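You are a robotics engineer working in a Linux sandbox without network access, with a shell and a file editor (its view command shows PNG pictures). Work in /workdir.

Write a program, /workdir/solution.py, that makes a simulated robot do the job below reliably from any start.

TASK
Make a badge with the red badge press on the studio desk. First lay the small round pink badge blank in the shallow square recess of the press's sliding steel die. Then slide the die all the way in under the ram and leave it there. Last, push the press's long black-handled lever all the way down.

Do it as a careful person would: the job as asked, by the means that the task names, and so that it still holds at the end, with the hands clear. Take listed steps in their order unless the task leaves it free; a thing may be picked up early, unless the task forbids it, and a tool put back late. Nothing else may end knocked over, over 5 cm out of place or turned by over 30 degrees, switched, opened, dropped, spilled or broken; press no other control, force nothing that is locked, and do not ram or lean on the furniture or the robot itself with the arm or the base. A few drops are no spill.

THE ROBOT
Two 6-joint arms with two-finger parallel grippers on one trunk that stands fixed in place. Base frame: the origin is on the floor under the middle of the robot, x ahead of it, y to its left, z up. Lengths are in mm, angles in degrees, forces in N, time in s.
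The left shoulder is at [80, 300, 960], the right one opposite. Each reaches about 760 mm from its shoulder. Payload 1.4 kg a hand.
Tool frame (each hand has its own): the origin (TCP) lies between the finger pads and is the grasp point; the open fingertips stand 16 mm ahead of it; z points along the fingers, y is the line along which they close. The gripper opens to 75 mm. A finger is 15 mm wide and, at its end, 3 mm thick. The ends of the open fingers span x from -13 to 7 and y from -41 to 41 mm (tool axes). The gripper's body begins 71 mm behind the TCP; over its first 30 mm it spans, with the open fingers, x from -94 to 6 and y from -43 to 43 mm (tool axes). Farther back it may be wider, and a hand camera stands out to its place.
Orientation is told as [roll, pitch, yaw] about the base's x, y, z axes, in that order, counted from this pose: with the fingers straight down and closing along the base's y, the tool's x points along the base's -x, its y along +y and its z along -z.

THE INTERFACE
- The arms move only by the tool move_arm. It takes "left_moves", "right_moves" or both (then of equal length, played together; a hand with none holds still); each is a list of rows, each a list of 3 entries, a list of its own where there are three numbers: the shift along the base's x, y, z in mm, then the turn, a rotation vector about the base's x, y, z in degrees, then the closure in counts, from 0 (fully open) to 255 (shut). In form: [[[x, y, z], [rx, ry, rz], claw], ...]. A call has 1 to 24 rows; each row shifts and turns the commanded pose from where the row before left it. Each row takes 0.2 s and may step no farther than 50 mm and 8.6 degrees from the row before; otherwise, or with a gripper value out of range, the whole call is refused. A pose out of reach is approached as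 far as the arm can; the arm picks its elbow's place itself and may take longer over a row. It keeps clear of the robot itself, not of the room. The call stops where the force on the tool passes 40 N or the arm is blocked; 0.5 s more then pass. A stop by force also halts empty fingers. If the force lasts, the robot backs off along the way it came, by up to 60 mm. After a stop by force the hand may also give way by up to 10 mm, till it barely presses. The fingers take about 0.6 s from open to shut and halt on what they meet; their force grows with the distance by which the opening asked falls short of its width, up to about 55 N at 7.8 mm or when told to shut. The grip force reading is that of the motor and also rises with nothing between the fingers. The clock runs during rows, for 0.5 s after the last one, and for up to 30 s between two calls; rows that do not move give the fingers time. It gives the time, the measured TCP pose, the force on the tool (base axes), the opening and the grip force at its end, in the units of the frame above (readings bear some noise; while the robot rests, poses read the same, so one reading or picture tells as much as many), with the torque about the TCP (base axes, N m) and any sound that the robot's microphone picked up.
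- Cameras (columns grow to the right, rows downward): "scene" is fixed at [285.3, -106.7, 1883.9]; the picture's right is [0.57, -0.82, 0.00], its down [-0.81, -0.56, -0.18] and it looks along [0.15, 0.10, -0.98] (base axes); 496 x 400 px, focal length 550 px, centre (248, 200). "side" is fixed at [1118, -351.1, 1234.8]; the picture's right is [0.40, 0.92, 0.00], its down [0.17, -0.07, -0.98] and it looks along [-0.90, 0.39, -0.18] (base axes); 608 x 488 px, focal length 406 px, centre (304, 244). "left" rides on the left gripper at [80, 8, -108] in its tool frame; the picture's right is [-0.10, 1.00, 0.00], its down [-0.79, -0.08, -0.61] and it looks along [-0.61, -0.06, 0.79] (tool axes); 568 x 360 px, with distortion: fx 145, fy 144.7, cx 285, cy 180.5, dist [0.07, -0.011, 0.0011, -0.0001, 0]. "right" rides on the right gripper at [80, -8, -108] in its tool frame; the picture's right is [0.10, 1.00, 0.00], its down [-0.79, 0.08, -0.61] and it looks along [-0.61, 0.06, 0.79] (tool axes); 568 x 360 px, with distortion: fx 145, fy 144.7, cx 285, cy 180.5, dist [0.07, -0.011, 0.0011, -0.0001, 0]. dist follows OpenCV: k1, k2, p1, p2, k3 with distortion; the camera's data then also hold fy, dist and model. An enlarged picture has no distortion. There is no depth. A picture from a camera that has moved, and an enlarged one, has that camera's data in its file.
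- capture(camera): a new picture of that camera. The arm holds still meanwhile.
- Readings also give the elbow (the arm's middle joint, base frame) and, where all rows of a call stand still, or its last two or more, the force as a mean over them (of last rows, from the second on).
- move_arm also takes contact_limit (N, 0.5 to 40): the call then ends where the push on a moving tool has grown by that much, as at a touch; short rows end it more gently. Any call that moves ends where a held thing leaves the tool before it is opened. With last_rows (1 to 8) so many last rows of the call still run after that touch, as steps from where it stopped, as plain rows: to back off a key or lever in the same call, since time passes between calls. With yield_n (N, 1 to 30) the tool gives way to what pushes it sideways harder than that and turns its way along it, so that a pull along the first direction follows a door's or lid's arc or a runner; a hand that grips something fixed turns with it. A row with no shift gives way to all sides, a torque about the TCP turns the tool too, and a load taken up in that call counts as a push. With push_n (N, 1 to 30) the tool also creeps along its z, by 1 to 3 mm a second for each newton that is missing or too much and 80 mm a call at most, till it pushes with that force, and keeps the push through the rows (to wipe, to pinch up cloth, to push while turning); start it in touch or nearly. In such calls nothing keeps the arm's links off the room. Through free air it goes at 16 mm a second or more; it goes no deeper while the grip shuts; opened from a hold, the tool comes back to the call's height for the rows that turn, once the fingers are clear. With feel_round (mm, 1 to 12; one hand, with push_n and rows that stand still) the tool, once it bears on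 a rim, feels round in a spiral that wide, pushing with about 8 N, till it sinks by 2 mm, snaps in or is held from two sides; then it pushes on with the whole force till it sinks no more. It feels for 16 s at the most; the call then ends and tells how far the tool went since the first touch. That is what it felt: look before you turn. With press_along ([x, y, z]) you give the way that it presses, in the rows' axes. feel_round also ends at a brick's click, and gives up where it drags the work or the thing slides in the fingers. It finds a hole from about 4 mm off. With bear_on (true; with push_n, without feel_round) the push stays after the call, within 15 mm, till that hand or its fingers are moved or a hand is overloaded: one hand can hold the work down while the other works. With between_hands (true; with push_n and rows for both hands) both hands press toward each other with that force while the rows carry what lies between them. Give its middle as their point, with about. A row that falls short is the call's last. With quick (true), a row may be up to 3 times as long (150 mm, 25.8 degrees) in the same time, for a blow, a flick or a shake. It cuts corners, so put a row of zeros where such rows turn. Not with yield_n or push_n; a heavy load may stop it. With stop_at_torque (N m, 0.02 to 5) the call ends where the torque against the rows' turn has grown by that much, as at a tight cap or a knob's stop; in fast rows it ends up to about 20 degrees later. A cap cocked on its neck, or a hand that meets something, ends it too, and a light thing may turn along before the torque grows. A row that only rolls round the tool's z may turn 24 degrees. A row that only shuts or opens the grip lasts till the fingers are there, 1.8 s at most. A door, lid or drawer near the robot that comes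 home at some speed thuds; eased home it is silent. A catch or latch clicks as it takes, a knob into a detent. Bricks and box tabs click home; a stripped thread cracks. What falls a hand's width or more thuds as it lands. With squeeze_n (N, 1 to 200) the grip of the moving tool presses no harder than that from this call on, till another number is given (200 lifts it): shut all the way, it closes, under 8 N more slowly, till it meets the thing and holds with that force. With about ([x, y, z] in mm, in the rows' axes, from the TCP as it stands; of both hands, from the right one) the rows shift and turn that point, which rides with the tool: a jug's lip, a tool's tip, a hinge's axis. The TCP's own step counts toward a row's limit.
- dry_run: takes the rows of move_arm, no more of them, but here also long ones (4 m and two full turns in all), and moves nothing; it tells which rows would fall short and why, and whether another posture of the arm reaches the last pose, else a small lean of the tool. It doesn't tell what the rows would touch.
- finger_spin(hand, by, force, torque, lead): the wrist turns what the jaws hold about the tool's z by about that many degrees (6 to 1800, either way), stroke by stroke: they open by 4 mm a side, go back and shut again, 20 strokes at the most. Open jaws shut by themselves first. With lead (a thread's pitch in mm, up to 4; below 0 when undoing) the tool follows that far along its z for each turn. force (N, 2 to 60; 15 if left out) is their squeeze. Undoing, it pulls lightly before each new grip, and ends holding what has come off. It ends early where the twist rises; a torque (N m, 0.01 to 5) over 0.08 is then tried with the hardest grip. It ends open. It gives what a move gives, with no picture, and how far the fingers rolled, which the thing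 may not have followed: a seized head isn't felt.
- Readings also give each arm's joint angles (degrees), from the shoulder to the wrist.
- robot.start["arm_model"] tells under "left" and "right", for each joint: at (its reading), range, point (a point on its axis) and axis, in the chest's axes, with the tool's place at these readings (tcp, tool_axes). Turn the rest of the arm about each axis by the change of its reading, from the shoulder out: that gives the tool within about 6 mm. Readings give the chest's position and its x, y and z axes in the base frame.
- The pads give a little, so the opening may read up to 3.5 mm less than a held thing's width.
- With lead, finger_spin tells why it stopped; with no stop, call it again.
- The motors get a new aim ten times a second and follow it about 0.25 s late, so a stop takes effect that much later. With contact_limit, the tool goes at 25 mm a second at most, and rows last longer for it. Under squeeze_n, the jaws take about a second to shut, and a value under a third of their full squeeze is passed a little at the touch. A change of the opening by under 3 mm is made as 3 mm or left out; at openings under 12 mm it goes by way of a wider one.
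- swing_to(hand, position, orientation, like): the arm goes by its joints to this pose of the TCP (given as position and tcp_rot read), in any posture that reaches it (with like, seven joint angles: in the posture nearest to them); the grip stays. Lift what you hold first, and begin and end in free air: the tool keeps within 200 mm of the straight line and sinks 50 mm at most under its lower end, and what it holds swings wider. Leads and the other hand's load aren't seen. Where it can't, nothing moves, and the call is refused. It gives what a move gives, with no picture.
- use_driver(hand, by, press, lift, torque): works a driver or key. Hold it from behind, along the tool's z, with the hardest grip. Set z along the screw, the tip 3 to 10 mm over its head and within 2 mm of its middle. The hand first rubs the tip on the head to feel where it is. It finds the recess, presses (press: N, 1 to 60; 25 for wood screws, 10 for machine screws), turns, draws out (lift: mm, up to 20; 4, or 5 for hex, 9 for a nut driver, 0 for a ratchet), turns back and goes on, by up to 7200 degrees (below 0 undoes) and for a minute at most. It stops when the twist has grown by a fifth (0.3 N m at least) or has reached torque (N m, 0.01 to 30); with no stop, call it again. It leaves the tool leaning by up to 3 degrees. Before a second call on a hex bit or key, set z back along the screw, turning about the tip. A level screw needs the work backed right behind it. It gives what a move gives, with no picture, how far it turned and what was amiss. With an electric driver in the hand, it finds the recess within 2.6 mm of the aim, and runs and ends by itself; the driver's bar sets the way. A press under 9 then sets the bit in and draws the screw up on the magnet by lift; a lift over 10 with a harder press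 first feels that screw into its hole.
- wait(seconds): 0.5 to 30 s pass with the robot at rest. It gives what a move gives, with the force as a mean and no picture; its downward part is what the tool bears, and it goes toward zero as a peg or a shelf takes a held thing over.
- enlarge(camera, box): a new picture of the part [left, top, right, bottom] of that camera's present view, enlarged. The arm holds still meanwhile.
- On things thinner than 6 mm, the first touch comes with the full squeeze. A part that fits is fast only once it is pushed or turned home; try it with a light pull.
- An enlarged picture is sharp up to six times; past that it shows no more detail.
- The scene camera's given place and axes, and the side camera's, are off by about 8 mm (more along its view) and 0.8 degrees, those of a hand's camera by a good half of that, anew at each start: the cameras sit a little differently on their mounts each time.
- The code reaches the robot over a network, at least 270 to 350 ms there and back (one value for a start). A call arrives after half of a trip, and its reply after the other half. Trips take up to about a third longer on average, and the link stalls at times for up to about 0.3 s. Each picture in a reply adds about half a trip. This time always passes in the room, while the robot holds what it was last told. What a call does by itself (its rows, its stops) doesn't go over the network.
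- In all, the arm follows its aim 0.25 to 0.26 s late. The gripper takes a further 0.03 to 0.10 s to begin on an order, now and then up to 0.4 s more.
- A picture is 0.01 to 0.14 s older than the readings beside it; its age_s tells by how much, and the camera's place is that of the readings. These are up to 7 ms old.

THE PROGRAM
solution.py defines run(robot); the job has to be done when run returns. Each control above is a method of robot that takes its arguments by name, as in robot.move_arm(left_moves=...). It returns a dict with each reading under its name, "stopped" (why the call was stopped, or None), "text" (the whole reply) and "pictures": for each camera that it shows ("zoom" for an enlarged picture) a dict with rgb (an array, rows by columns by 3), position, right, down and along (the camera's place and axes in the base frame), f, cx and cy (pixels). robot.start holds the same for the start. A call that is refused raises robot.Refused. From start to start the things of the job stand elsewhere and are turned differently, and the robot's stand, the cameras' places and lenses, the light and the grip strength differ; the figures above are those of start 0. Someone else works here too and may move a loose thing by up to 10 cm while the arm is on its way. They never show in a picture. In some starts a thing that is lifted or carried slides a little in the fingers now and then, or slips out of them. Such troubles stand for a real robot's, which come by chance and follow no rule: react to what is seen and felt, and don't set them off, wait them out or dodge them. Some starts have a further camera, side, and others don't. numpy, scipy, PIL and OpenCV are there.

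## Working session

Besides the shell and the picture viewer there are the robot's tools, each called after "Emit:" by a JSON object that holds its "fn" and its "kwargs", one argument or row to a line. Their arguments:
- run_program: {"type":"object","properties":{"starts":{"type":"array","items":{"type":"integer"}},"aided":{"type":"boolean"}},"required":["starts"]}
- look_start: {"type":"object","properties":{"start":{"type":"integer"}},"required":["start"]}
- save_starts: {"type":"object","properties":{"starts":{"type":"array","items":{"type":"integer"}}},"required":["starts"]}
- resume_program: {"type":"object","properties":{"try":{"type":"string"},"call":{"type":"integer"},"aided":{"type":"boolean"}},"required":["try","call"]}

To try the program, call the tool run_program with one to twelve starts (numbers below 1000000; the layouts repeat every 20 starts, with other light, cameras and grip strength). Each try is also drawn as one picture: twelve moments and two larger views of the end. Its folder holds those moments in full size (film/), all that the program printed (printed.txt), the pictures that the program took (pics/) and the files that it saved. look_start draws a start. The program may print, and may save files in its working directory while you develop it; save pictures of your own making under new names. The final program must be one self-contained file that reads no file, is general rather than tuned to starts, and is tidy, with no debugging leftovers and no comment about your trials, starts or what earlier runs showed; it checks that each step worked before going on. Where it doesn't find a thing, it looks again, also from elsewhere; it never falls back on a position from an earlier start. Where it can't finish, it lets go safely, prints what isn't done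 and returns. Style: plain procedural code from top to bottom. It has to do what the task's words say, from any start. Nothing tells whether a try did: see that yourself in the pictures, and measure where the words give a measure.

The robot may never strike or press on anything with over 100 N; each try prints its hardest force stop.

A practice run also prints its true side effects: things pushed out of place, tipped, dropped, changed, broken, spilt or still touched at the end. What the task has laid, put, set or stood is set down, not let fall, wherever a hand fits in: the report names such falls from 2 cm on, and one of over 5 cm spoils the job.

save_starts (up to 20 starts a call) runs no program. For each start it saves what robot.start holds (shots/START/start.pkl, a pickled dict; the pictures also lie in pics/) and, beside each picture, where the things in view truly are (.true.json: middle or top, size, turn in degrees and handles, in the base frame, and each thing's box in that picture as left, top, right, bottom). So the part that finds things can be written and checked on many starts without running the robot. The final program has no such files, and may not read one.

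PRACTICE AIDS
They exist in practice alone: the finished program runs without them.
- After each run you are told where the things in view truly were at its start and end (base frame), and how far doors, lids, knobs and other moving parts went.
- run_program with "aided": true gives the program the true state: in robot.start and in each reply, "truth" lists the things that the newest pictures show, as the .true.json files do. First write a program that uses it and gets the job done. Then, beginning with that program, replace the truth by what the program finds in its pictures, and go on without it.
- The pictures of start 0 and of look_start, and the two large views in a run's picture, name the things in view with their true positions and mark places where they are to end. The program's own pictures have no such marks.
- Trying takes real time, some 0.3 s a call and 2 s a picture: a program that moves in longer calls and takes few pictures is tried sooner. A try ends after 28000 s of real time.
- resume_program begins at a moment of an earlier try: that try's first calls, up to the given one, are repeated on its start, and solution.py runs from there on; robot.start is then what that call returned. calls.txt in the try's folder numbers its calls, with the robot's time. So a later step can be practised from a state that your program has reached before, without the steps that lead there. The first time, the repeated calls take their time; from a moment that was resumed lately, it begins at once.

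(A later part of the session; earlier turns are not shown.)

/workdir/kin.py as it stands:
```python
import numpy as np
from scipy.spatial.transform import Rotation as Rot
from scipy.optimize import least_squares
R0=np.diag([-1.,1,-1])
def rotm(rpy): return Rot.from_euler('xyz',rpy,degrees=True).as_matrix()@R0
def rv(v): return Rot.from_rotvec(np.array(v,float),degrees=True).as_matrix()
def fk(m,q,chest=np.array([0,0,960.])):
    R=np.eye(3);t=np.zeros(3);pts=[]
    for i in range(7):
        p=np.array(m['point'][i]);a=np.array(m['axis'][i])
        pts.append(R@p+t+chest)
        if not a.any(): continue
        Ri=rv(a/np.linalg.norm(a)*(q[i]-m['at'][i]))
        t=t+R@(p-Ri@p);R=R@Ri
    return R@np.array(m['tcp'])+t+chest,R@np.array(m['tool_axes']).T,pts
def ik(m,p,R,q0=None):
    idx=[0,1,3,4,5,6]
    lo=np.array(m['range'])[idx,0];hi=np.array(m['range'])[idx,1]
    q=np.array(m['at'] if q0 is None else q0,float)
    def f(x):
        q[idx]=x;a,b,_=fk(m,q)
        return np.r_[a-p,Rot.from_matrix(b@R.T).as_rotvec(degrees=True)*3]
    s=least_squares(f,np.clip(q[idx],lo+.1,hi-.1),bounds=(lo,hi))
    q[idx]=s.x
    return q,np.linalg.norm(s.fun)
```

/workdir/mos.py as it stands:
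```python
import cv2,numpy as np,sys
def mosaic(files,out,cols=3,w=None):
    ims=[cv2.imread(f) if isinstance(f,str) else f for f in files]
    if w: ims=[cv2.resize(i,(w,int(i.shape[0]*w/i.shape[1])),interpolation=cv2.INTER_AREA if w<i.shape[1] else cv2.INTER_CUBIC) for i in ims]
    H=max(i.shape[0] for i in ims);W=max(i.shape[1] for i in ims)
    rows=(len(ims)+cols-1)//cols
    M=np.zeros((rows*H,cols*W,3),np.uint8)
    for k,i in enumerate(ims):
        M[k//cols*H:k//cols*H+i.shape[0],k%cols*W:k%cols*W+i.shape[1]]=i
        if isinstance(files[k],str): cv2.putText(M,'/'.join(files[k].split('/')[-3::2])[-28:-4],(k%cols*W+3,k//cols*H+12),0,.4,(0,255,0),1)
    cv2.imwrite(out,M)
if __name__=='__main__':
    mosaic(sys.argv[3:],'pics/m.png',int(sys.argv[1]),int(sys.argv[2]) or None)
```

View /workdir/pics/m.png

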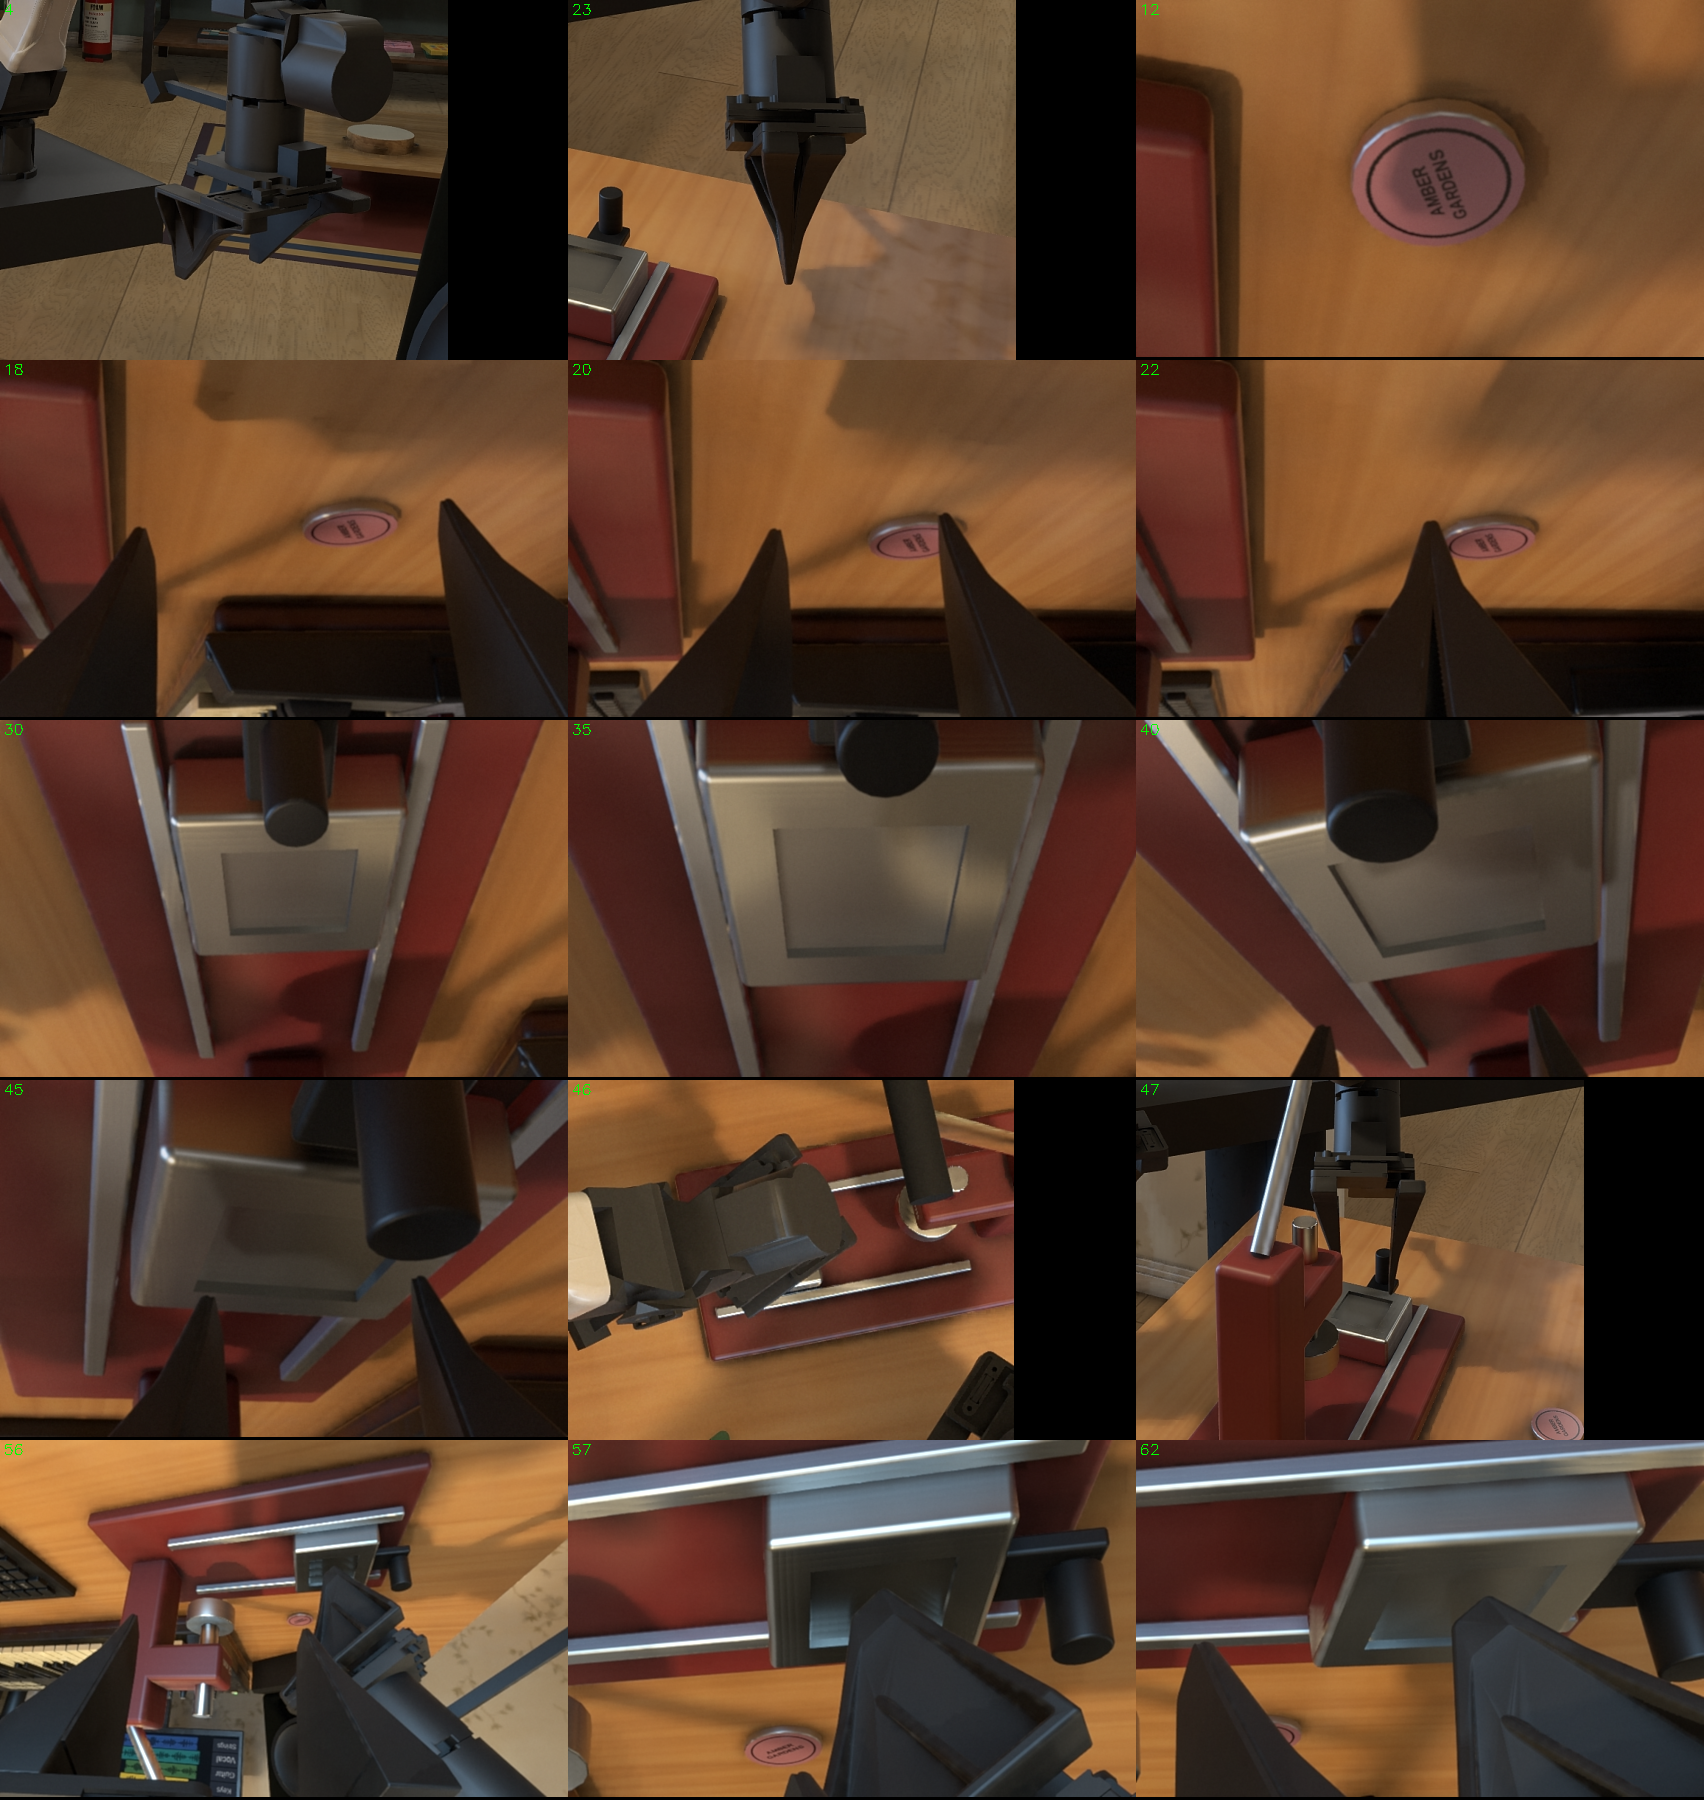

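```bash
cd /workdir; cat > rect.py <<'E'
import pickle,cv2,numpy as np
from kin import rv
from mos import mosaic
def project(p,X):
    d=X-p['position'];z=d@p['along']
    return np.stack([p['cx']+p['f']*(d@p['right'])/z,p['cy']+p['f']*(d@p['down'])/z],-1)
def rect(p,o,Rp,ur,vr,z,k):
    u,v=np.meshgrid(np.arange(ur[0],ur[1],1/k),np.arange(vr[1],vr[0],-1/k))
    X=o+np.stack([u,v,u*0+z],-1)@Rp.T
    m=(project(p,X)-.5).astype(np.float32)
    im=cv2.remap(p['rgb'][...,::-1].copy(),m[...,0],m[...,1],cv2.INTER_CUBIC)
    for a in range(-200,200,10):
        x=int(round((a-ur[0])*k));y=int(round((vr[1]-a)*k))
        cv2.line(im,(x,0),(x,8),(0,255,0));cv2.line(im,(0,y),(8,y),(0,255,0))
        if a%20==0: cv2.putText(im,str(a),(x-10,20),0,.35,(0,255,0));cv2.putText(im,str(a),(10,y+4),0,.35,(0,255,0))
    return im
if __name__=='__main__':
    L=pickle.load(open('runs/005_start0/log.pkl','rb'))
    o=np.array([558.6,-134.3,745]);Rp=rv([0,0,-45])
    a=rect(L[1]['r']['pictures']['zoom'],o,Rp,(-160,160),(-95,95),22,3)
    b=rect(L[2]['r']['pictures']['zoom'],o,Rp,(-155,-20),(-50,60),40,5)
    c=cv2.resize(L[56]['r']['pictures']['zoom']['rgb'][::-1,::-1,::-1].copy(),None,fx=1.6,fy=1.6,interpolation=cv2.INTER_CUBIC)
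    d=cv2.resize(L[57]['r']['pictures']['zoom']['rgb'][::-1,::-1,::-1].copy(),None,fx=1.6,fy=1.6,interpolation=cv2.INTER_CUBIC)
    mosaic([a,b,c,d],'pics/m.png',2)
E
python3 rect.py
```

```text
(no output)
```

View /workdir/pics/m.png

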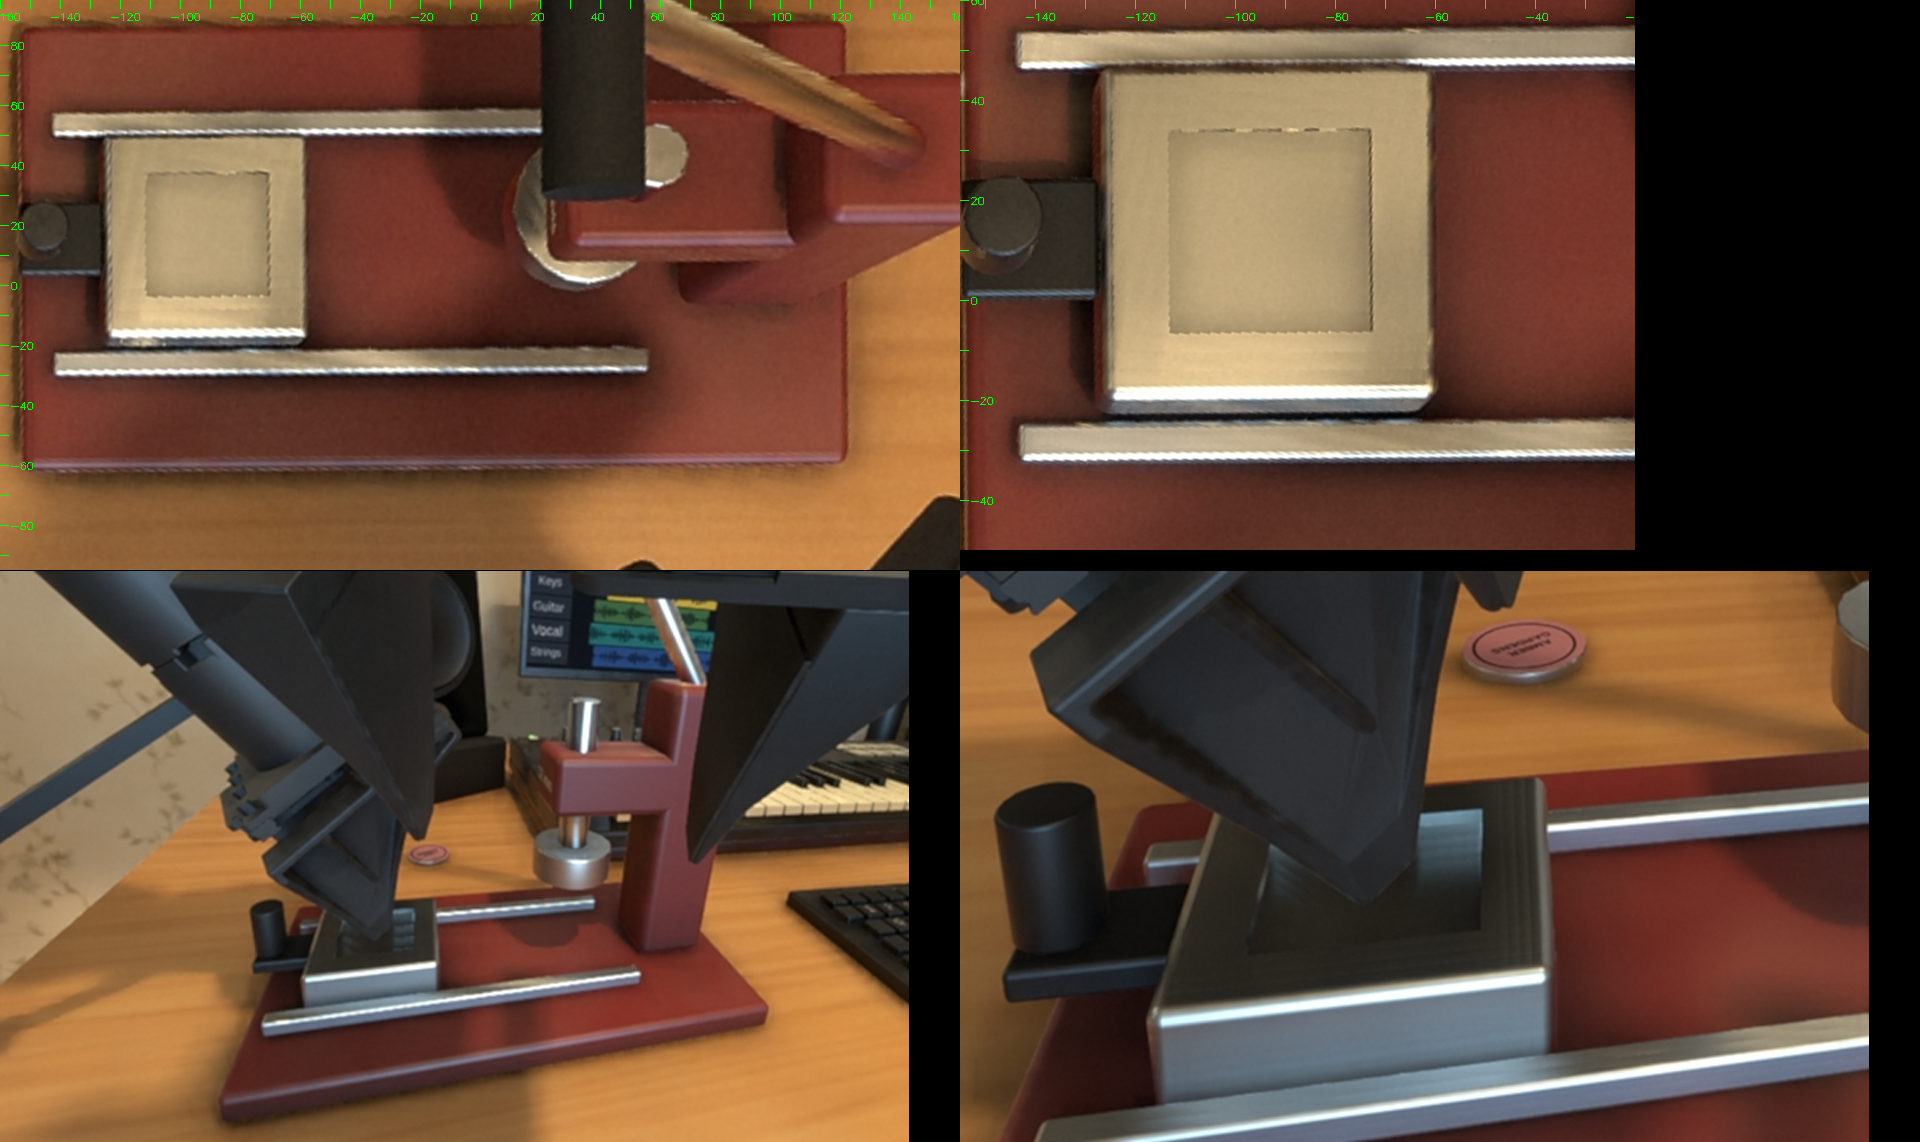

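```bash
cd /workdir; cat > vis.py <<'E'
import cv2
import numpy as np
from scipy.optimize import least_squares
from scipy.spatial.transform import Rotation

UP = np.array([0., 0., 1.])
RED, STEEL, BLACK, WOOD, NOTHING = range(5)
D=dict(bu=140,bv=75,bz=15,br=3,r0=-130,r1=70,ri=36,ro=42,rz=22,rr=1,dh=33,dr=2,dc=-80,t0=-143,tv=11,tz0=31,tz1=37,ku=-135,kr=8,kz=67,
       c0=80,c1=124,cv=22,h0=15,hv=20,hz0=115,hz1=155,rmr=24,rm0=60,rm1=80,cr=4,rec=20.5,dep=3,dz=40)

def press_parts(slide=0., D=D):
    d=type('d',(),D)
    boxes=[((-d.bu,-d.bv,0),(d.bu,d.bv,d.bz),d.br,RED),
           ((d.r0,d.ri,d.bz),(d.r1,d.ro,d.rz),d.rr,STEEL),
           ((d.r0,-d.ro,d.bz),(d.r1,-d.ri,d.rz),d.rr,STEEL),
           ((d.dc-d.dh+slide,-d.dh,d.bz),(d.dc+d.dh+slide,d.dh,d.dz),d.dr,STEEL),
           ((d.t0+slide,-d.tv,d.tz0),(d.dc-d.dh+slide,d.tv,d.tz1),1.5,BLACK),
           ((d.c0,-d.cv,d.bz),(d.c1,d.cv,190),d.cr,RED),
           ((d.h0,-d.hv,d.hz0),(d.c0+4,d.hv,d.hz1),d.cr,RED)]
    posts=[(d.ku+slide,d.kr,d.tz1,d.kz,BLACK),(35,d.rmr,d.rm0,d.rm1,STEEL),(35,8,d.rm1,180,STEEL)]
    return boxes,posts

def turn(v): return Rotation.from_rotvec(np.asarray(v,float),degrees=True).as_matrix()
def unit(v): return v/np.maximum(np.linalg.norm(v,axis=-1,keepdims=True),1e-9)
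def view_of(p):
    u,_,vt=np.linalg.svd(np.array([p['right'],p['down'],p['along']]))
    return u@vt,np.array(p['position'],float)
def pixels(p,view,X):
    c=(np.asarray(X,float)-view[1])@view[0].T
    xy=c[...,:2]/np.maximum(c[...,2:],1e-3)
    if 'dist' in p:
        r2=np.minimum((xy**2).sum(-1,keepdims=True),6.)
        xy=xy*(1+p['dist'][0]*r2+p['dist'][1]*r2**2)
    return xy*[p['f'],p.get('fy',p['f'])]+[p['cx']-.5,p['cy']-.5]
def sample(img,px):
    m=px.reshape(len(px),-1,2).astype(np.float32)
    return cv2.remap(img,m[...,0],m[...,1],cv2.INTER_LINEAR,borderMode=cv2.BORDER_REPLICATE).reshape(px.shape[:-1]+img.shape[2:])
def inside(p,px,margin=2):
    h,w=p['rgb'].shape[:2]
    return (px[...,0]>margin)&(px[...,0]<w-1-margin)&(px[...,1]>margin)&(px[...,1]<h-1-margin)

def first_hit(parts,eye,rays,skip=None):
    """Distance to and kind of the first part that each ray meets."""
    boxes,posts=parts
    rays=np.where(np.abs(rays)<1e-9,1e-9,rays)
    far=np.where(rays[:,2]<0,-eye[2]/rays[:,2],1e6)
    kind=np.where(rays[:,2]<0,WOOD,NOTHING)
    spans=[]
    for lo,hi,r,k in boxes:
        a,b=(np.array(lo)-eye)/rays,(np.array(hi)-eye)/rays
        spans.append((np.minimum(a,b).max(1),np.maximum(a,b).min(1),k))
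    for u,r,z0,z1,k in posts:
        e=eye[:2]-[u,0]
        a=(rays[:,:2]**2).sum(1);b=rays[:,:2]@e/a
        root=np.sqrt(np.maximum(b*b-(e@e-r*r)/a,0))
        t0,t1=(z0-eye[2])/rays[:,2],(z1-eye[2])/rays[:,2]
        spans.append((np.maximum(-b-root,np.minimum(t0,t1)),np.minimum(-b+root,np.maximum(t0,t1)),k))
    for i,(near,back,k) in enumerate(spans):
        hit=(near<back)&(near>0)&(near<far)
        if skip is not None: hit&=skip!=i
        far,kind=np.where(hit,near,far),np.where(hit,k,kind)
    return far,kind

def outline(parts,eye,n=24):
    """Points on the parts' silhouettes as seen from eye, with outward normal, part number, kind and validity."""
    boxes,posts=parts
    out=[]
    for i,(lo,hi,r,kind) in enumerate(boxes):
        lo,hi=np.array(lo)+r,np.array(hi)-r
        for ax in range(3):
            a,b=[k for k in range(3) if k!=ax]
            m={0:(90,50,6),1:(70,3,2),2:(70,3,2),3:(30,30,8),4:(10,8,2),5:(8,8,30),6:(12,8,8)}[i][ax]
            for sa in (-1,1):
                for sb in (-1,1):
                    X=np.empty((m,3))
                    X[:,ax]=lo[ax]+(np.arange(m)+.5)/m*(hi[ax]-lo[ax])
                    X[:,a],X[:,b]=(hi if sa>0 else lo)[a],(hi if sb>0 else lo)[b]
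                    N=unit(np.cross(np.eye(3)[ax],X-eye))
                    N*=np.sign(N[:,a]*sa+N[:,b]*sb)[:,None]
                    ok=(N[:,a]*sa>=0)&(N[:,b]*sb>=0)
                    if kind==STEEL:
                        ok&=(ax!=2)&(sb>0)&(eye[2]>hi[2])
                    out.append((X+r*N,N,np.full(m,i),np.full(m,kind),ok))
    for i,(u,r,z0,z1,kind) in enumerate(posts[:1]):
        e=np.array([u,0,0])-eye*[1,1,0]
        dist=np.linalg.norm(e);e/=dist
        for s in (-1,1):
            N=np.tile(-e*min(r/dist,1)+s*np.cross(UP,e)*np.sqrt(max(1-(r/dist)**2,0)),(10,1))
            X=np.c_[np.full(10,u),np.zeros(10),np.linspace(z0+3,z1-3,10)]+r*N
            out.append((X,N,np.full(10,len(boxes)+i),np.full(10,kind),np.ones(10,bool)))
        a=np.linspace(0,2*np.pi,24,endpoint=False)
        radial=np.c_[np.cos(a),np.sin(a),0*a]
        X=[u,0,z1-1]+(r-1)*radial
        N=unit(np.cross(np.cross(UP,radial),X-eye));N*=np.sign((N*radial).sum(1)+N[:,2])[:,None]
        out.append((X+N,N,np.full(24,len(boxes)+i),np.full(24,kind),((N*radial).sum(1)>=0)&(N[:,2]>=0)))
    return [np.concatenate(c) for c in zip(*out)]

def channels(p):
    rgb=p['rgb'].astype(np.float32)
    red=rgb@np.float32([1,-2,1]);light=rgb.sum(2)/3
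    return red,light

def edge_points(p,view,parts):
    X,N,part,kind,ok=outline(parts,view[1])
    rays=unit(X-view[1]);dist=np.linalg.norm(X-view[1],axis=1)
    px=pixels(p,view,X)
    ok&=inside(p,px,4)&(rays@view[0][2]>.3)
    behind=[]
    for off in (-1.5,0,1.5,3):
        far,k=first_hit(parts,view[1],unit(X+off*N-view[1]),part)
        ok&=far>dist-2
        behind.append(k)
    back=behind[2]
    ok&=(behind[1]==back)&(behind[3]==back)
    mode=np.zeros(len(X),int)
    mode[(kind==STEEL)&(back==RED)]=1
    mode[(kind==BLACK)&(back==RED)]=1
    mode[(kind==RED)&(back==WOOD)]=-1
    mode[(kind==BLACK)&((back==STEEL)|(back==WOOD))]=2
    idx=np.flatnonzero(ok&(mode!=0))
    return idx,X[idx],N[idx],mode[idx],part[idx]

def find_edges(p,view,X,N,mode,reach,hidden=None):
    red,light=channels(p)
    px=pixels(p,view,X)
    T=np.cross(N,unit(X-view[1]))
    t=unit(pixels(p,view,X+.2*T)-px)
    n=t[:,::-1]*[1,-1];n*=np.sign((n*(pixels(p,view,X+.2*N)-px)).sum(1))[:,None]
    s=np.arange(-reach-3,reach+3.01,.5)
    grid=px[:,None,None]+s[:,None,None]*n[:,None,None]+np.arange(-2,3)[:,None]*t[:,None,None]
    prof=np.where((mode==2)[:,None],sample(light,grid).mean(2),sample(red,grid).mean(2)*np.sign(mode)[:,None])
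    k=np.arange(-6,7)*.5;w=k*np.exp(-k*k/2/1.2**2);w/=(w*k).sum()
    g=cv2.filter2D(prof.astype(np.float32),-1,w[None].astype(np.float32))[:,6:-6];s=s[6:-6]
    j=np.argmax(g*np.exp(-.5*(s/reach)**2),1)
    good=(j>0)&(j<len(s)-1);j=np.clip(j,1,len(s)-2);r=np.arange(len(j))
    a,b,c=g[r,j-1],g[r,j],g[r,j+1]
    off=s[j]+.5*np.clip((a-c)/np.minimum(2*(a-2*b+c),-1e-6),-1,1)
    good&=b>2.5
    found=px+off[:,None]*n
    if hidden is not None: good&=sample(hidden,found[:,None])[:,0]<.5
    return found,n,good

def moved(view,x,pivot):
    """The view after the scene is turned about pivot and shifted."""
    R=turn(x[:3])
    return view[0]@R,pivot+R.T@(view[1]-pivot-x[3:6])

def coarse(p,view,parts,span=8.):
    red,light=channels(p)
    red=red/(light+25)
    idx,X,N,mode,part=edge_points(p,view,parts)
    keep=mode!=2;X,N,mode=X[keep],N[keep],mode[keep]
    sc=p['f']/np.median(np.linalg.norm(X-view[1],axis=1))
    img=cv2.GaussianBlur(red,(0,0),max(1.5*sc,.7))
    pts=np.stack([X+3*N,X-3*N],1)
    def score(v):
        px=pixels(p,v,pts);s=sample(img,px)
        return (np.tanh(3*(s[:,0]-s[:,1])*mode)*inside(p,px).all(1)).mean()
    st=np.degrees(2.5*sc/p['f'])
    g=np.arange(-span,span+.01,st)
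    best=max((score((turn([a,b,c])@view[0],view[1])),a,b,c) for a in g for b in g for c in (-5,-2.5,0,2.5,5))
    return (turn(best[1:])@view[0],view[1]),best[0]

def refine(p,view,parts,reaches,hidden=None):
    for reach in reaches:
        idx,X,N,mode,part=edge_points(p,view,parts)
        found,n,good=find_edges(p,view,X,N,mode,reach,hidden)
        c=X.mean(0)
        f=lambda x:np.r_[((pixels(p,moved(view,x,c),X[good])-found[good])*n[good]).sum(1),x*.3]
        s=least_squares(f,np.zeros(6),loss='cauchy',f_scale=max(reach/6,.5))
        view=moved(view,s.x,c)
    res=np.full(len(X),9.);res[good]=s.fun[:-6]
    return view,(np.abs(res)<1.).mean(),(idx,found,n,good,res,part)
E
cat > dbg.py <<'E'
from vis import *
def draw(p,view,parts,info=None,k=1.5):
    im=cv2.resize(p['rgb'][...,::-1].copy(),None,fx=k,fy=k,interpolation=cv2.INTER_CUBIC)
    X,N,part,kind,ok=outline(parts,view[1])
    far,_=first_hit(parts,view[1],unit(X-view[1]),part);ok&=far>np.linalg.norm(X-view[1],axis=1)-2
    for q in pixels(p,view,X[ok]):
        if abs(q).max()<5000: cv2.circle(im,tuple(((q+.5)*k).astype(int)),1,(255,255,0),-1)
    if info:
        idx,found,n,good,res,part=info
        for q,r in zip(found[good],res[good]): cv2.circle(im,tuple(((q+.5)*k).astype(int)),1,(0,255,0) if abs(r)<1 else (255,0,255),-1)
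    return im
def in_press(p,o,yaw):
    R,C=view_of(p);Rp=turn([0,0,yaw])
    return R@Rp,Rp.T@(C-o)
E
cat > t1.py <<'E'
import pickle,time
from dbg import *
from mos import mosaic
o=np.array([558.6,-134.3,745])
out=[];ims={}
for run,ids in (('004',[1,2,16,21,22,26,27,32,46,47]),('005',[1,2,29,30,34,35,39,40,44,45,51,52,56,57,61,62])):
    L=pickle.load(open(f'runs/{run}_start0/log.pkl','rb'))
    for i in ids:
        p=L[i]['r']['pictures']['zoom'];v0=in_press(p,o,-45);parts=press_parts()
        t=time.time()
        v,sc=coarse(p,v0,parts,2 if L[i]['cam']=='scene' else 7)
        v,q,info=refine(p,v,parts,[12,10,8,5,4])
        w=Rotation.from_matrix(v[0].T@v0[0]).as_rotvec(degrees=True)
        print(run,i,L[i]['cam'],round(sc,2),round(q,2),len(info[0]),w.round(1),(v[1]-v0[1]).round(1),round(time.time()-t,1))
        out.append((run,i,p,v));ims[run,i]=draw(p,v,parts,info)
pickle.dump(out,open('views.pkl','wb'))
mosaic([ims[k] for k in [('004',1),('004',27),('005',34),('005',40),('005',56),('005',61)]],'pics/m.png',2)
E
python3 t1.py
```

```text
004 1 scene 0.73 0.78 458 [-0.6 -0.3 -0.5] [ 4.5 -3.9 12.9] 0.7
004 2 scene 0.71 0.7 284 [-5.3  4.3 -0.2] [97.5 91.   6.1] 0.5
004 16 left 0.54 0.43 535 [ 1.4 -1.   1.4] [-5.2 -8.9  0.9] 0.7
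004 21 left 0.63 0.64 562 [ 0.4 -0.8  1.9] [ -6.9 -10.6   1.1] 0.9
004 22 left 0.76 0.56 430 [ 0.  -0.9  1.9] [-7.1 -9.1  0.7] 0.8
004 26 left 0.59 0.6 558 [ 1.3 -1.   1.9] [-4.7 -9.3 -0.2] 0.8
004 27 left 0.71 0.56 418 [ 0.6 -1.   2. ] [-4.4 -6.8 -0.2] 0.6
004 32 left 0.74 0.55 408 [ 0.9 -1.   2.1] [-3.7 -7.6  1.6] 0.6
004 46 left 0.62 0.58 554 [ 1.3 -1.   1.7] [ -4.3 -11.3   0.8] 0.8
004 47 left 0.71 0.56 415 [ 0.8 -1.1  1.8] [-4.2 -9.1  0.6] 0.6
005 1 scene 0.73 0.78 458 [-0.6 -0.3 -0.5] [ 4.5 -3.9 12.9] 0.7
005 2 scene 0.71 0.7 284 [-5.3  4.3 -0.2] [97.5 91.   6.1] 0.5
005 29 left 0.63 0.63 552 [ 0.6 -0.9  2. ] [ -6.4 -10.8   0.8] 0.7
005 30 left 0.79 0.63 364 [-4.1 -0.9  2.1] [-5.2  6.8  0.5] 0.5
005 34 left 0.63 0.55 429 [ 0.4 -0.9  2. ] [-5.9 -9.6 -0. ] 0.5
005 35 left 0.76 0.66 200 [-6.3 -0.7  2. ] [ 6.3  8.1 -7.6] 0.3
005 39 left 0.55 0.53 456 [ 0.5 -0.7  1.9] [ -7.4 -10.1   0.3] 0.4
005 40 left 0.64 0.56 265 [-1.1 -0.8  1.9] [ 1.7 -8.6 -5. ] 0.3
005 44 left 0.57 0.7 396 [ 0.4 -1.   2.1] [ -4.  -10.2  -0.7] 0.4
005 45 left 0.59 0.6 252 [ 0.3 -1.   2.1] [-2.5 -9.7 -0.8] 0.4
005 51 right 0.7 0.74 378 [-0.3 -1.2 -2.2] [-3.9  9.1 -1.7] 0.8
005 52 right 0.75 0.61 198 [ 0.3 -0.6 -1.7] [ 1.1  6.4 -4. ] 0.5
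005 56 right 0.61 0.66 449 [-0.4 -0.9 -2.3] [-8.4  9.2 -0. ] 0.6
005 57 right 0.76 0.48 193 [ 0.4 -0.3 -1.6] [-3.7  9.2 -6. ] 0.5
005 61 right 0.53 0.65 406 [-1.7 -0.5 -1.8] [-5.7 12.1  3.8] 0.5
005 62 right 0.58 0.48 107 [ 1.2 -1.8 -3.6] [-26.8  15.2 -15.4] 0.4
```

View /workdir/pics/m.png

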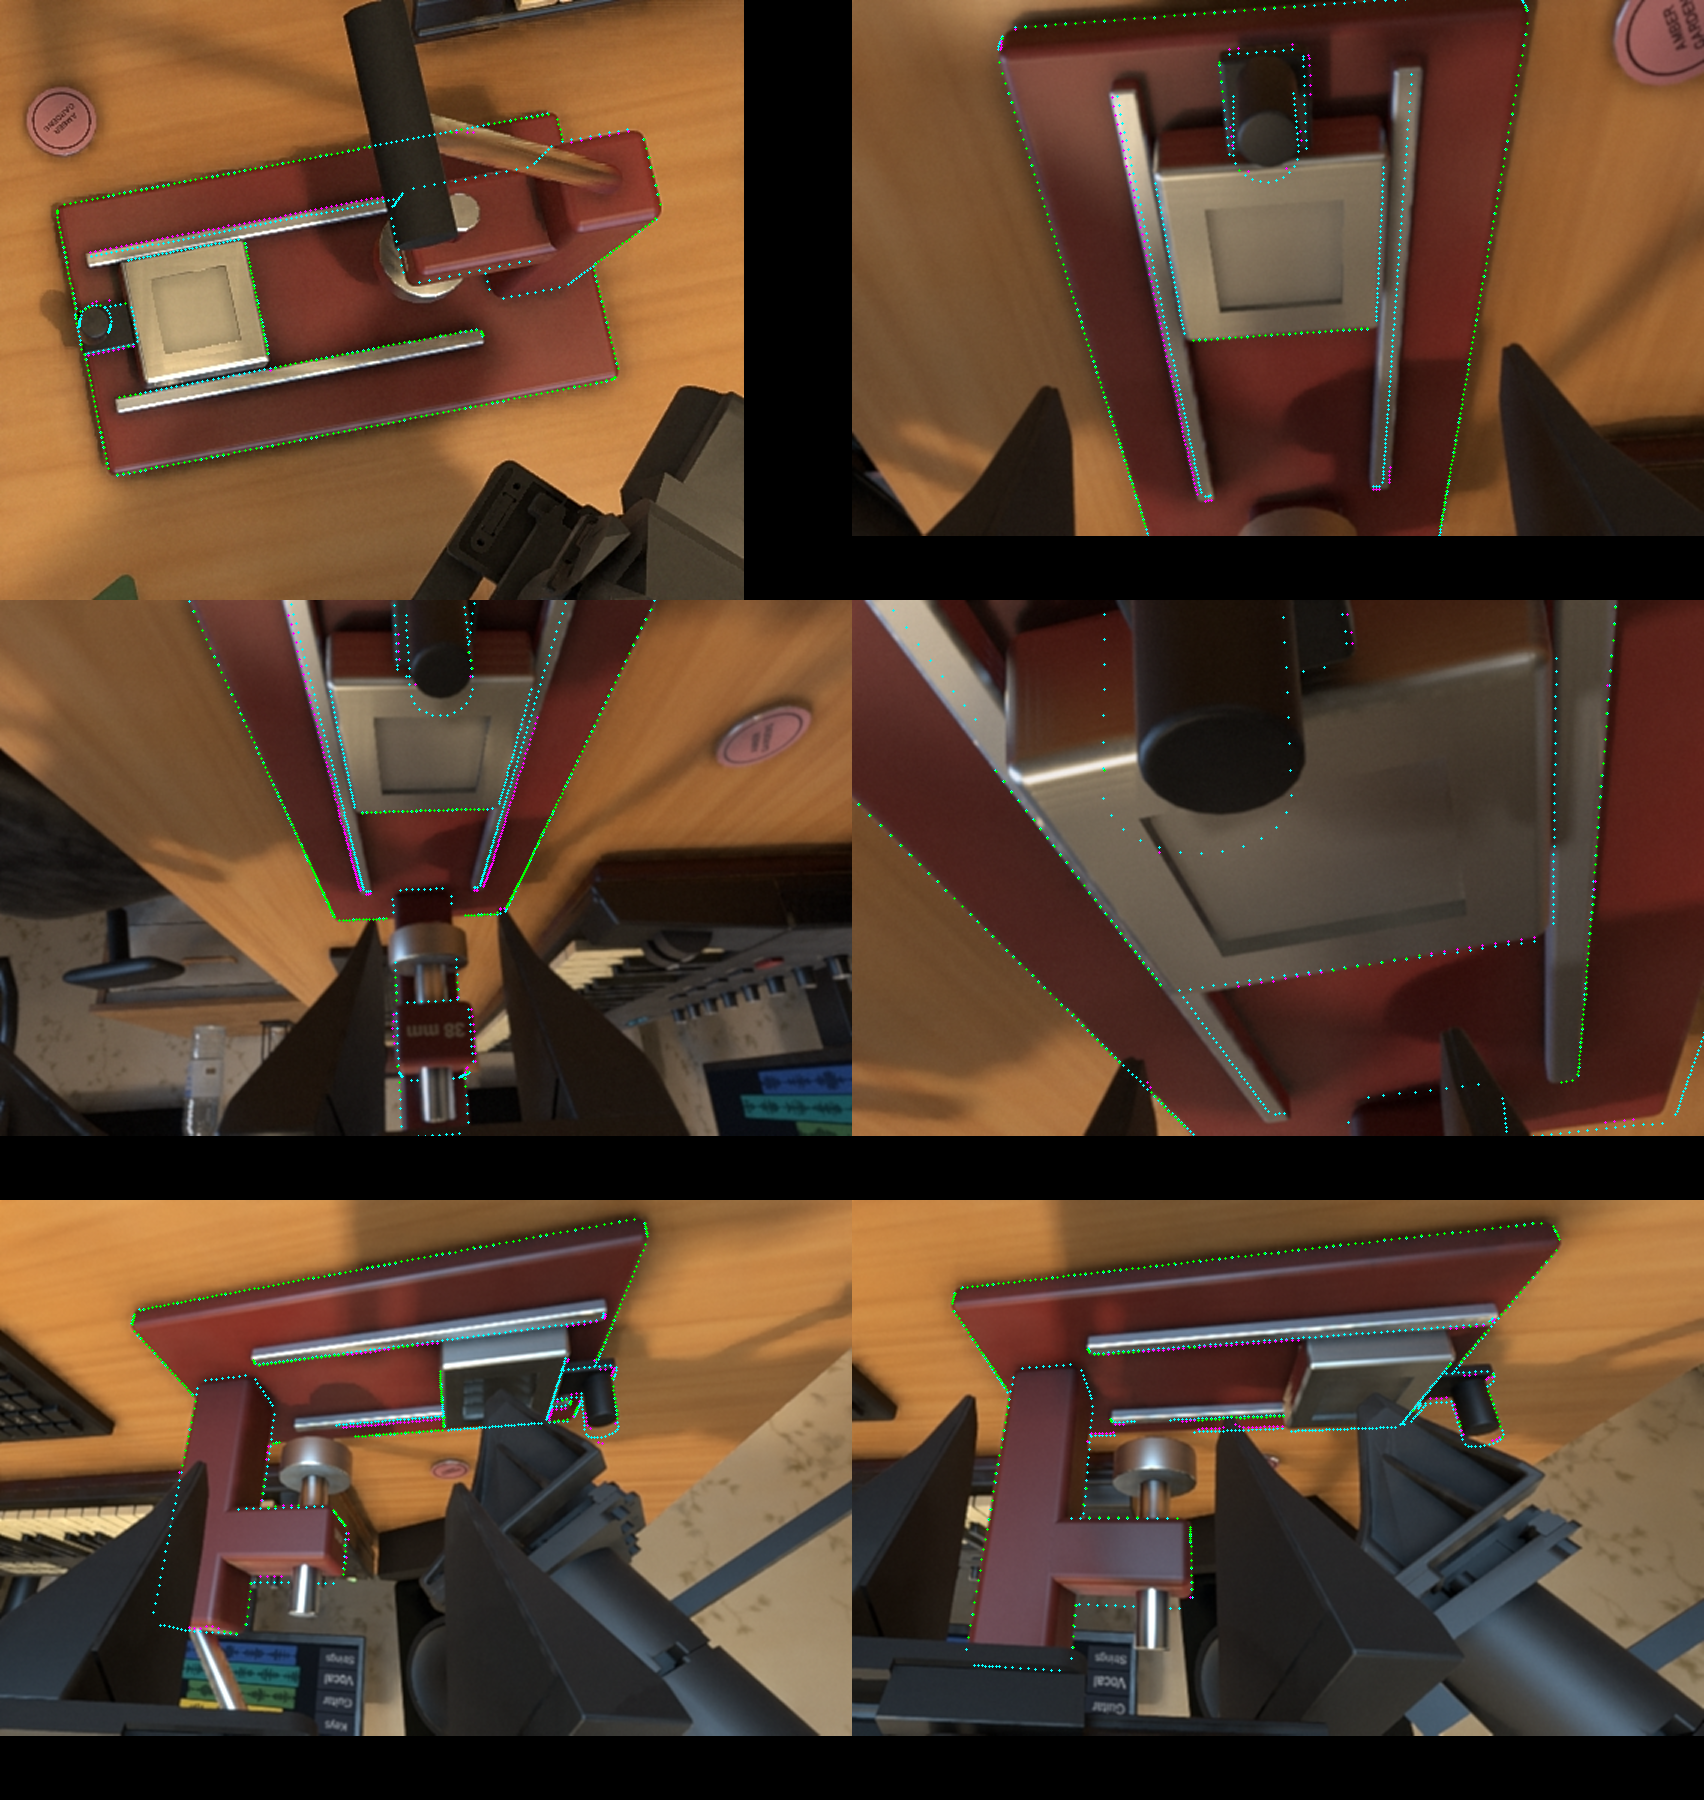

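```bash
cd /workdir; cat > ba.py <<'E'
import pickle,time
from dbg import *
import vis
from mos import mosaic
V=pickle.load(open('views.pkl','rb'))
G={}
for run,i,p,v in V:
    if (run,i) in (('005',1),('005',2),('004',16),('004',46),('004',47),('004',32)): continue
    key=(run,)+tuple(np.round(p['position']))
    G.setdefault(key,dict(v=v,pics=[]))['pics'].append(p)
G=list(G.values());print(len(G))
D.update(kz=61,ro=43,ri=37,hz1=152)
names=['bz','br','r0','r1','ro','ri','rz','dh','dc','dz','t0','tv','tz0','tz1','ku','kr','kz','c0','c1','cv','h0','hv','hz0','hz1']
for it,mm in enumerate((4,3,2,1.5,1,1)):
    parts=press_parts()
    for g in G:
        g['m']=[]
        for p in g['pics']:
            idx,X,N,mode,part=edge_points(p,g['v'],parts)
            reach=int(np.clip(mm*p['f']/np.linalg.norm(g['v'][1]-[-80,0,40]),3,30))
            found,n,good=find_edges(p,g['v'],X,N,mode,reach)
            g['m'].append((idx[good],found[good],n[good]))
    x0=np.array([D[k] for k in names],float)
    def f(x):
        d=dict(D);d.update(zip(names,x0+x[:len(names)]));parts=press_parts(0,d);r=[x[:len(names)]*.3]
        for j,g in enumerate(G):
            v=moved(g['v'],x[len(names)+6*j:][:6],np.array([-60.,0,30]))
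            X=outline(parts,v[1])[0]
            for p,(idx,found,n) in zip(g['pics'],g['m']): r.append(((pixels(p,v,X[idx])-found)*n).sum(1))
        return np.concatenate(r)
    s=least_squares(f,np.zeros(len(names)+6*len(G)),loss='cauchy',f_scale=[2,2,1,1,.5,.5][it],max_nfev=6)
    D.update(zip(names,x0+s.x[:len(names)]))
    for j,g in enumerate(G): g['v']=moved(g['v'],s.x[len(names)+6*j:][:6],np.array([-60.,0,30]))
    print({k:round(float(D[k]),2) for k in names},np.median(np.abs(s.fun)).round(3),flush=True)
pickle.dump((dict(D),G),open('ba.pkl','wb'))
# recess edges
for g in G:
    p=g['pics'][-1];v=g['v'];red,light=channels(p);o=[]
    for ax,sg in ((0,-1),(0,1),(1,-1),(1,1)):
        s=np.arange(17,24,.05);t=np.linspace(-15,15,40)
        X=np.zeros((len(s),len(t),3));X[...,ax]=sg*s[:,None];X[...,1-ax]=t;X+=[D['dc'],0,D['dz']]
        pr=np.gradient(cv2.GaussianBlur(sample(light,pixels(p,v,X)).mean(1)[None],(0,0),2)[0])
        j=np.argmax(np.abs(pr));o.append((round(s[j],2),round(float(pr[j]*20),0)))
    print(v[1].round(),[tuple(map(float,a)) for a in o])
E
time python3 ba.py
```

```text
11
{'bz': 15.21, 'br': 3.38, 'r0': -130.18, 'r1': 70.41, 'ro': 44.22, 'ri': 36.38, 'rz': 23.49, 'dh': 33.73, 'dc': -80.58, 'dz': 39.66, 't0': -143.21, 'tv': 11.45, 'tz0': 30.0, 'tz1': 37.8, 'ku': -135.24, 'kr': 7.79, 'kz': 61.36, 'c0': 80.41, 'c1': 124.59, 'cv': 21.51, 'h0': 14.78, 'hv': 20.97, 'hz0': 115.08, 'hz1': 150.57} 0.264
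{'bz': 15.98, 'br': 3.97, 'r0': -130.15, 'r1': 70.6, 'ro': 44.18, 'ri': 36.45, 'rz': 23.96, 'dh': 33.6, 'dc': -80.21, 'dz': 39.99, 't0': -142.23, 'tv': 11.5, 'tz0': 27.77, 'tz1': 38.28, 'ku': -135.22, 'kr': 7.81, 'kz': 61.9, 'c0': 81.2, 'c1': 125.31, 'cv': 21.48, 'h0': 15.43, 'hv': 21.69, 'hz0': 115.75, 'hz1': 150.1} 0.241
{'bz': 15.98, 'br': 4.03, 'r0': -130.13, 'r1': 70.59, 'ro': 44.17, 'ri': 36.43, 'rz': 23.95, 'dh': 33.62, 'dc': -80.22, 'dz': 39.97, 't0': -142.22, 'tv': 11.6, 'tz0': 27.74, 'tz1': 38.26, 'ku': -135.19, 'kr': 7.8, 'kz': 61.89, 'c0': 81.19, 'c1': 125.24, 'cv': 21.48, 'h0': 15.45, 'hv': 21.78, 'hz0': 115.7, 'hz1': 150.08} 0.234
{'bz': 15.98, 'br': 4.04, 'r0': -130.13, 'r1': 70.59, 'ro': 44.17, 'ri': 36.43, 'rz': 23.95, 'dh': 33.61, 'dc': -80.22, 'dz': 39.98, 't0': -142.2, 'tv': 11.61, 'tz0': 27.75, 'tz1': 38.29, 'ku': -135.19, 'kr': 7.8, 'kz': 61.89, 'c0': 81.23, 'c1': 125.23, 'cv': 21.48, 'h0': 15.45, 'hv': 21.77, 'hz0': 115.7, 'hz1': 150.09} 0.232
{'bz': 16.02, 'br': 4.14, 'r0': -130.1, 'r1': 70.63, 'ro': 44.15, 'ri': 36.39, 'rz': 23.96, 'dh': 33.68, 'dc': -80.15, 'dz': 39.92, 't0': -142.2, 'tv': 11.65, 'tz0': 27.8, 'tz1': 38.3, 'ku': -135.15, 'kr': 7.79, 'kz': 61.89, 'c0': 81.17, 'c1': 124.93, 'cv': 21.62, 'h0': 15.4, 'hv': 21.88, 'hz0': 115.68, 'hz1': 150.04} 0.22
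{'bz': 16.01, 'br': 4.13, 'r0': -130.1, 'r1': 70.63, 'ro': 44.15, 'ri': 36.38, 'rz': 23.95, 'dh': 33.68, 'dc': -80.15, 'dz': 39.91, 't0': -142.2, 'tv': 11.65, 'tz0': 27.8, 'tz1': 38.3, 'ku': -135.15, 'kr': 7.8, 'kz': 61.89, 'c0': 81.17, 'c1': 124.92, 'cv': 21.63, 'h0': 15.4, 'hv': 21.9, 'hz0': 115.68, 'hz1': 150.03} 0.22
[-192. -173. 1156.] [(20.15, 30.0), (21.0, 141.0), (20.4, 81.0), (20.8, 30.0)]
[-315.   -3.  263.] [(20.3, 11.0), (20.65, 19.0), (20.45, 49.0), (20.65, 17.0)]
[-259.   -1.  258.] [(20.45, 9.0), (20.55, 27.0), (20.55, 50.0), (20.85, 10.0)]
[-284.  -11.  195.] [(22.5, -12.0), (20.7, 7.0), (20.55, 48.0), (20.65, 17.0)]
[-223.  -12.  165.] [(20.35, -3.0), (17.2, -11.0), (20.55, 69.0), (19.9, -67.0)]
[-221.   21.  129.] [(17.6, -15.0), (20.8, 16.0), (20.55, 94.0), (20.75, -3.0)]
[-217.  -45.  107.] [(20.25, 4.0), (21.0, 4.0), (20.45, 9.0), (20.7, 8.0)]
[-136. -302.  222.] [(20.5, -75.0), (20.55, 50.0), (23.2, -9.0), (21.0, -21.0)]
[ -55. -253.  213.] [(21.25, -4.0), (20.8, -18.0), (18.5, 1.0), (21.05, -5.0)]
[ -54. -252.  212.] [(20.55, -30.0), (20.5, -59.0), (20.65, 4.0), (20.8, -21.0)]
[  15. -240.  185.] [(20.6, 11.0), (20.6, -24.0), (20.95, 1.0), (21.05, -20.0)]
real	2m10.566s
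user	2m16.516s
sys	0m0.164s
```

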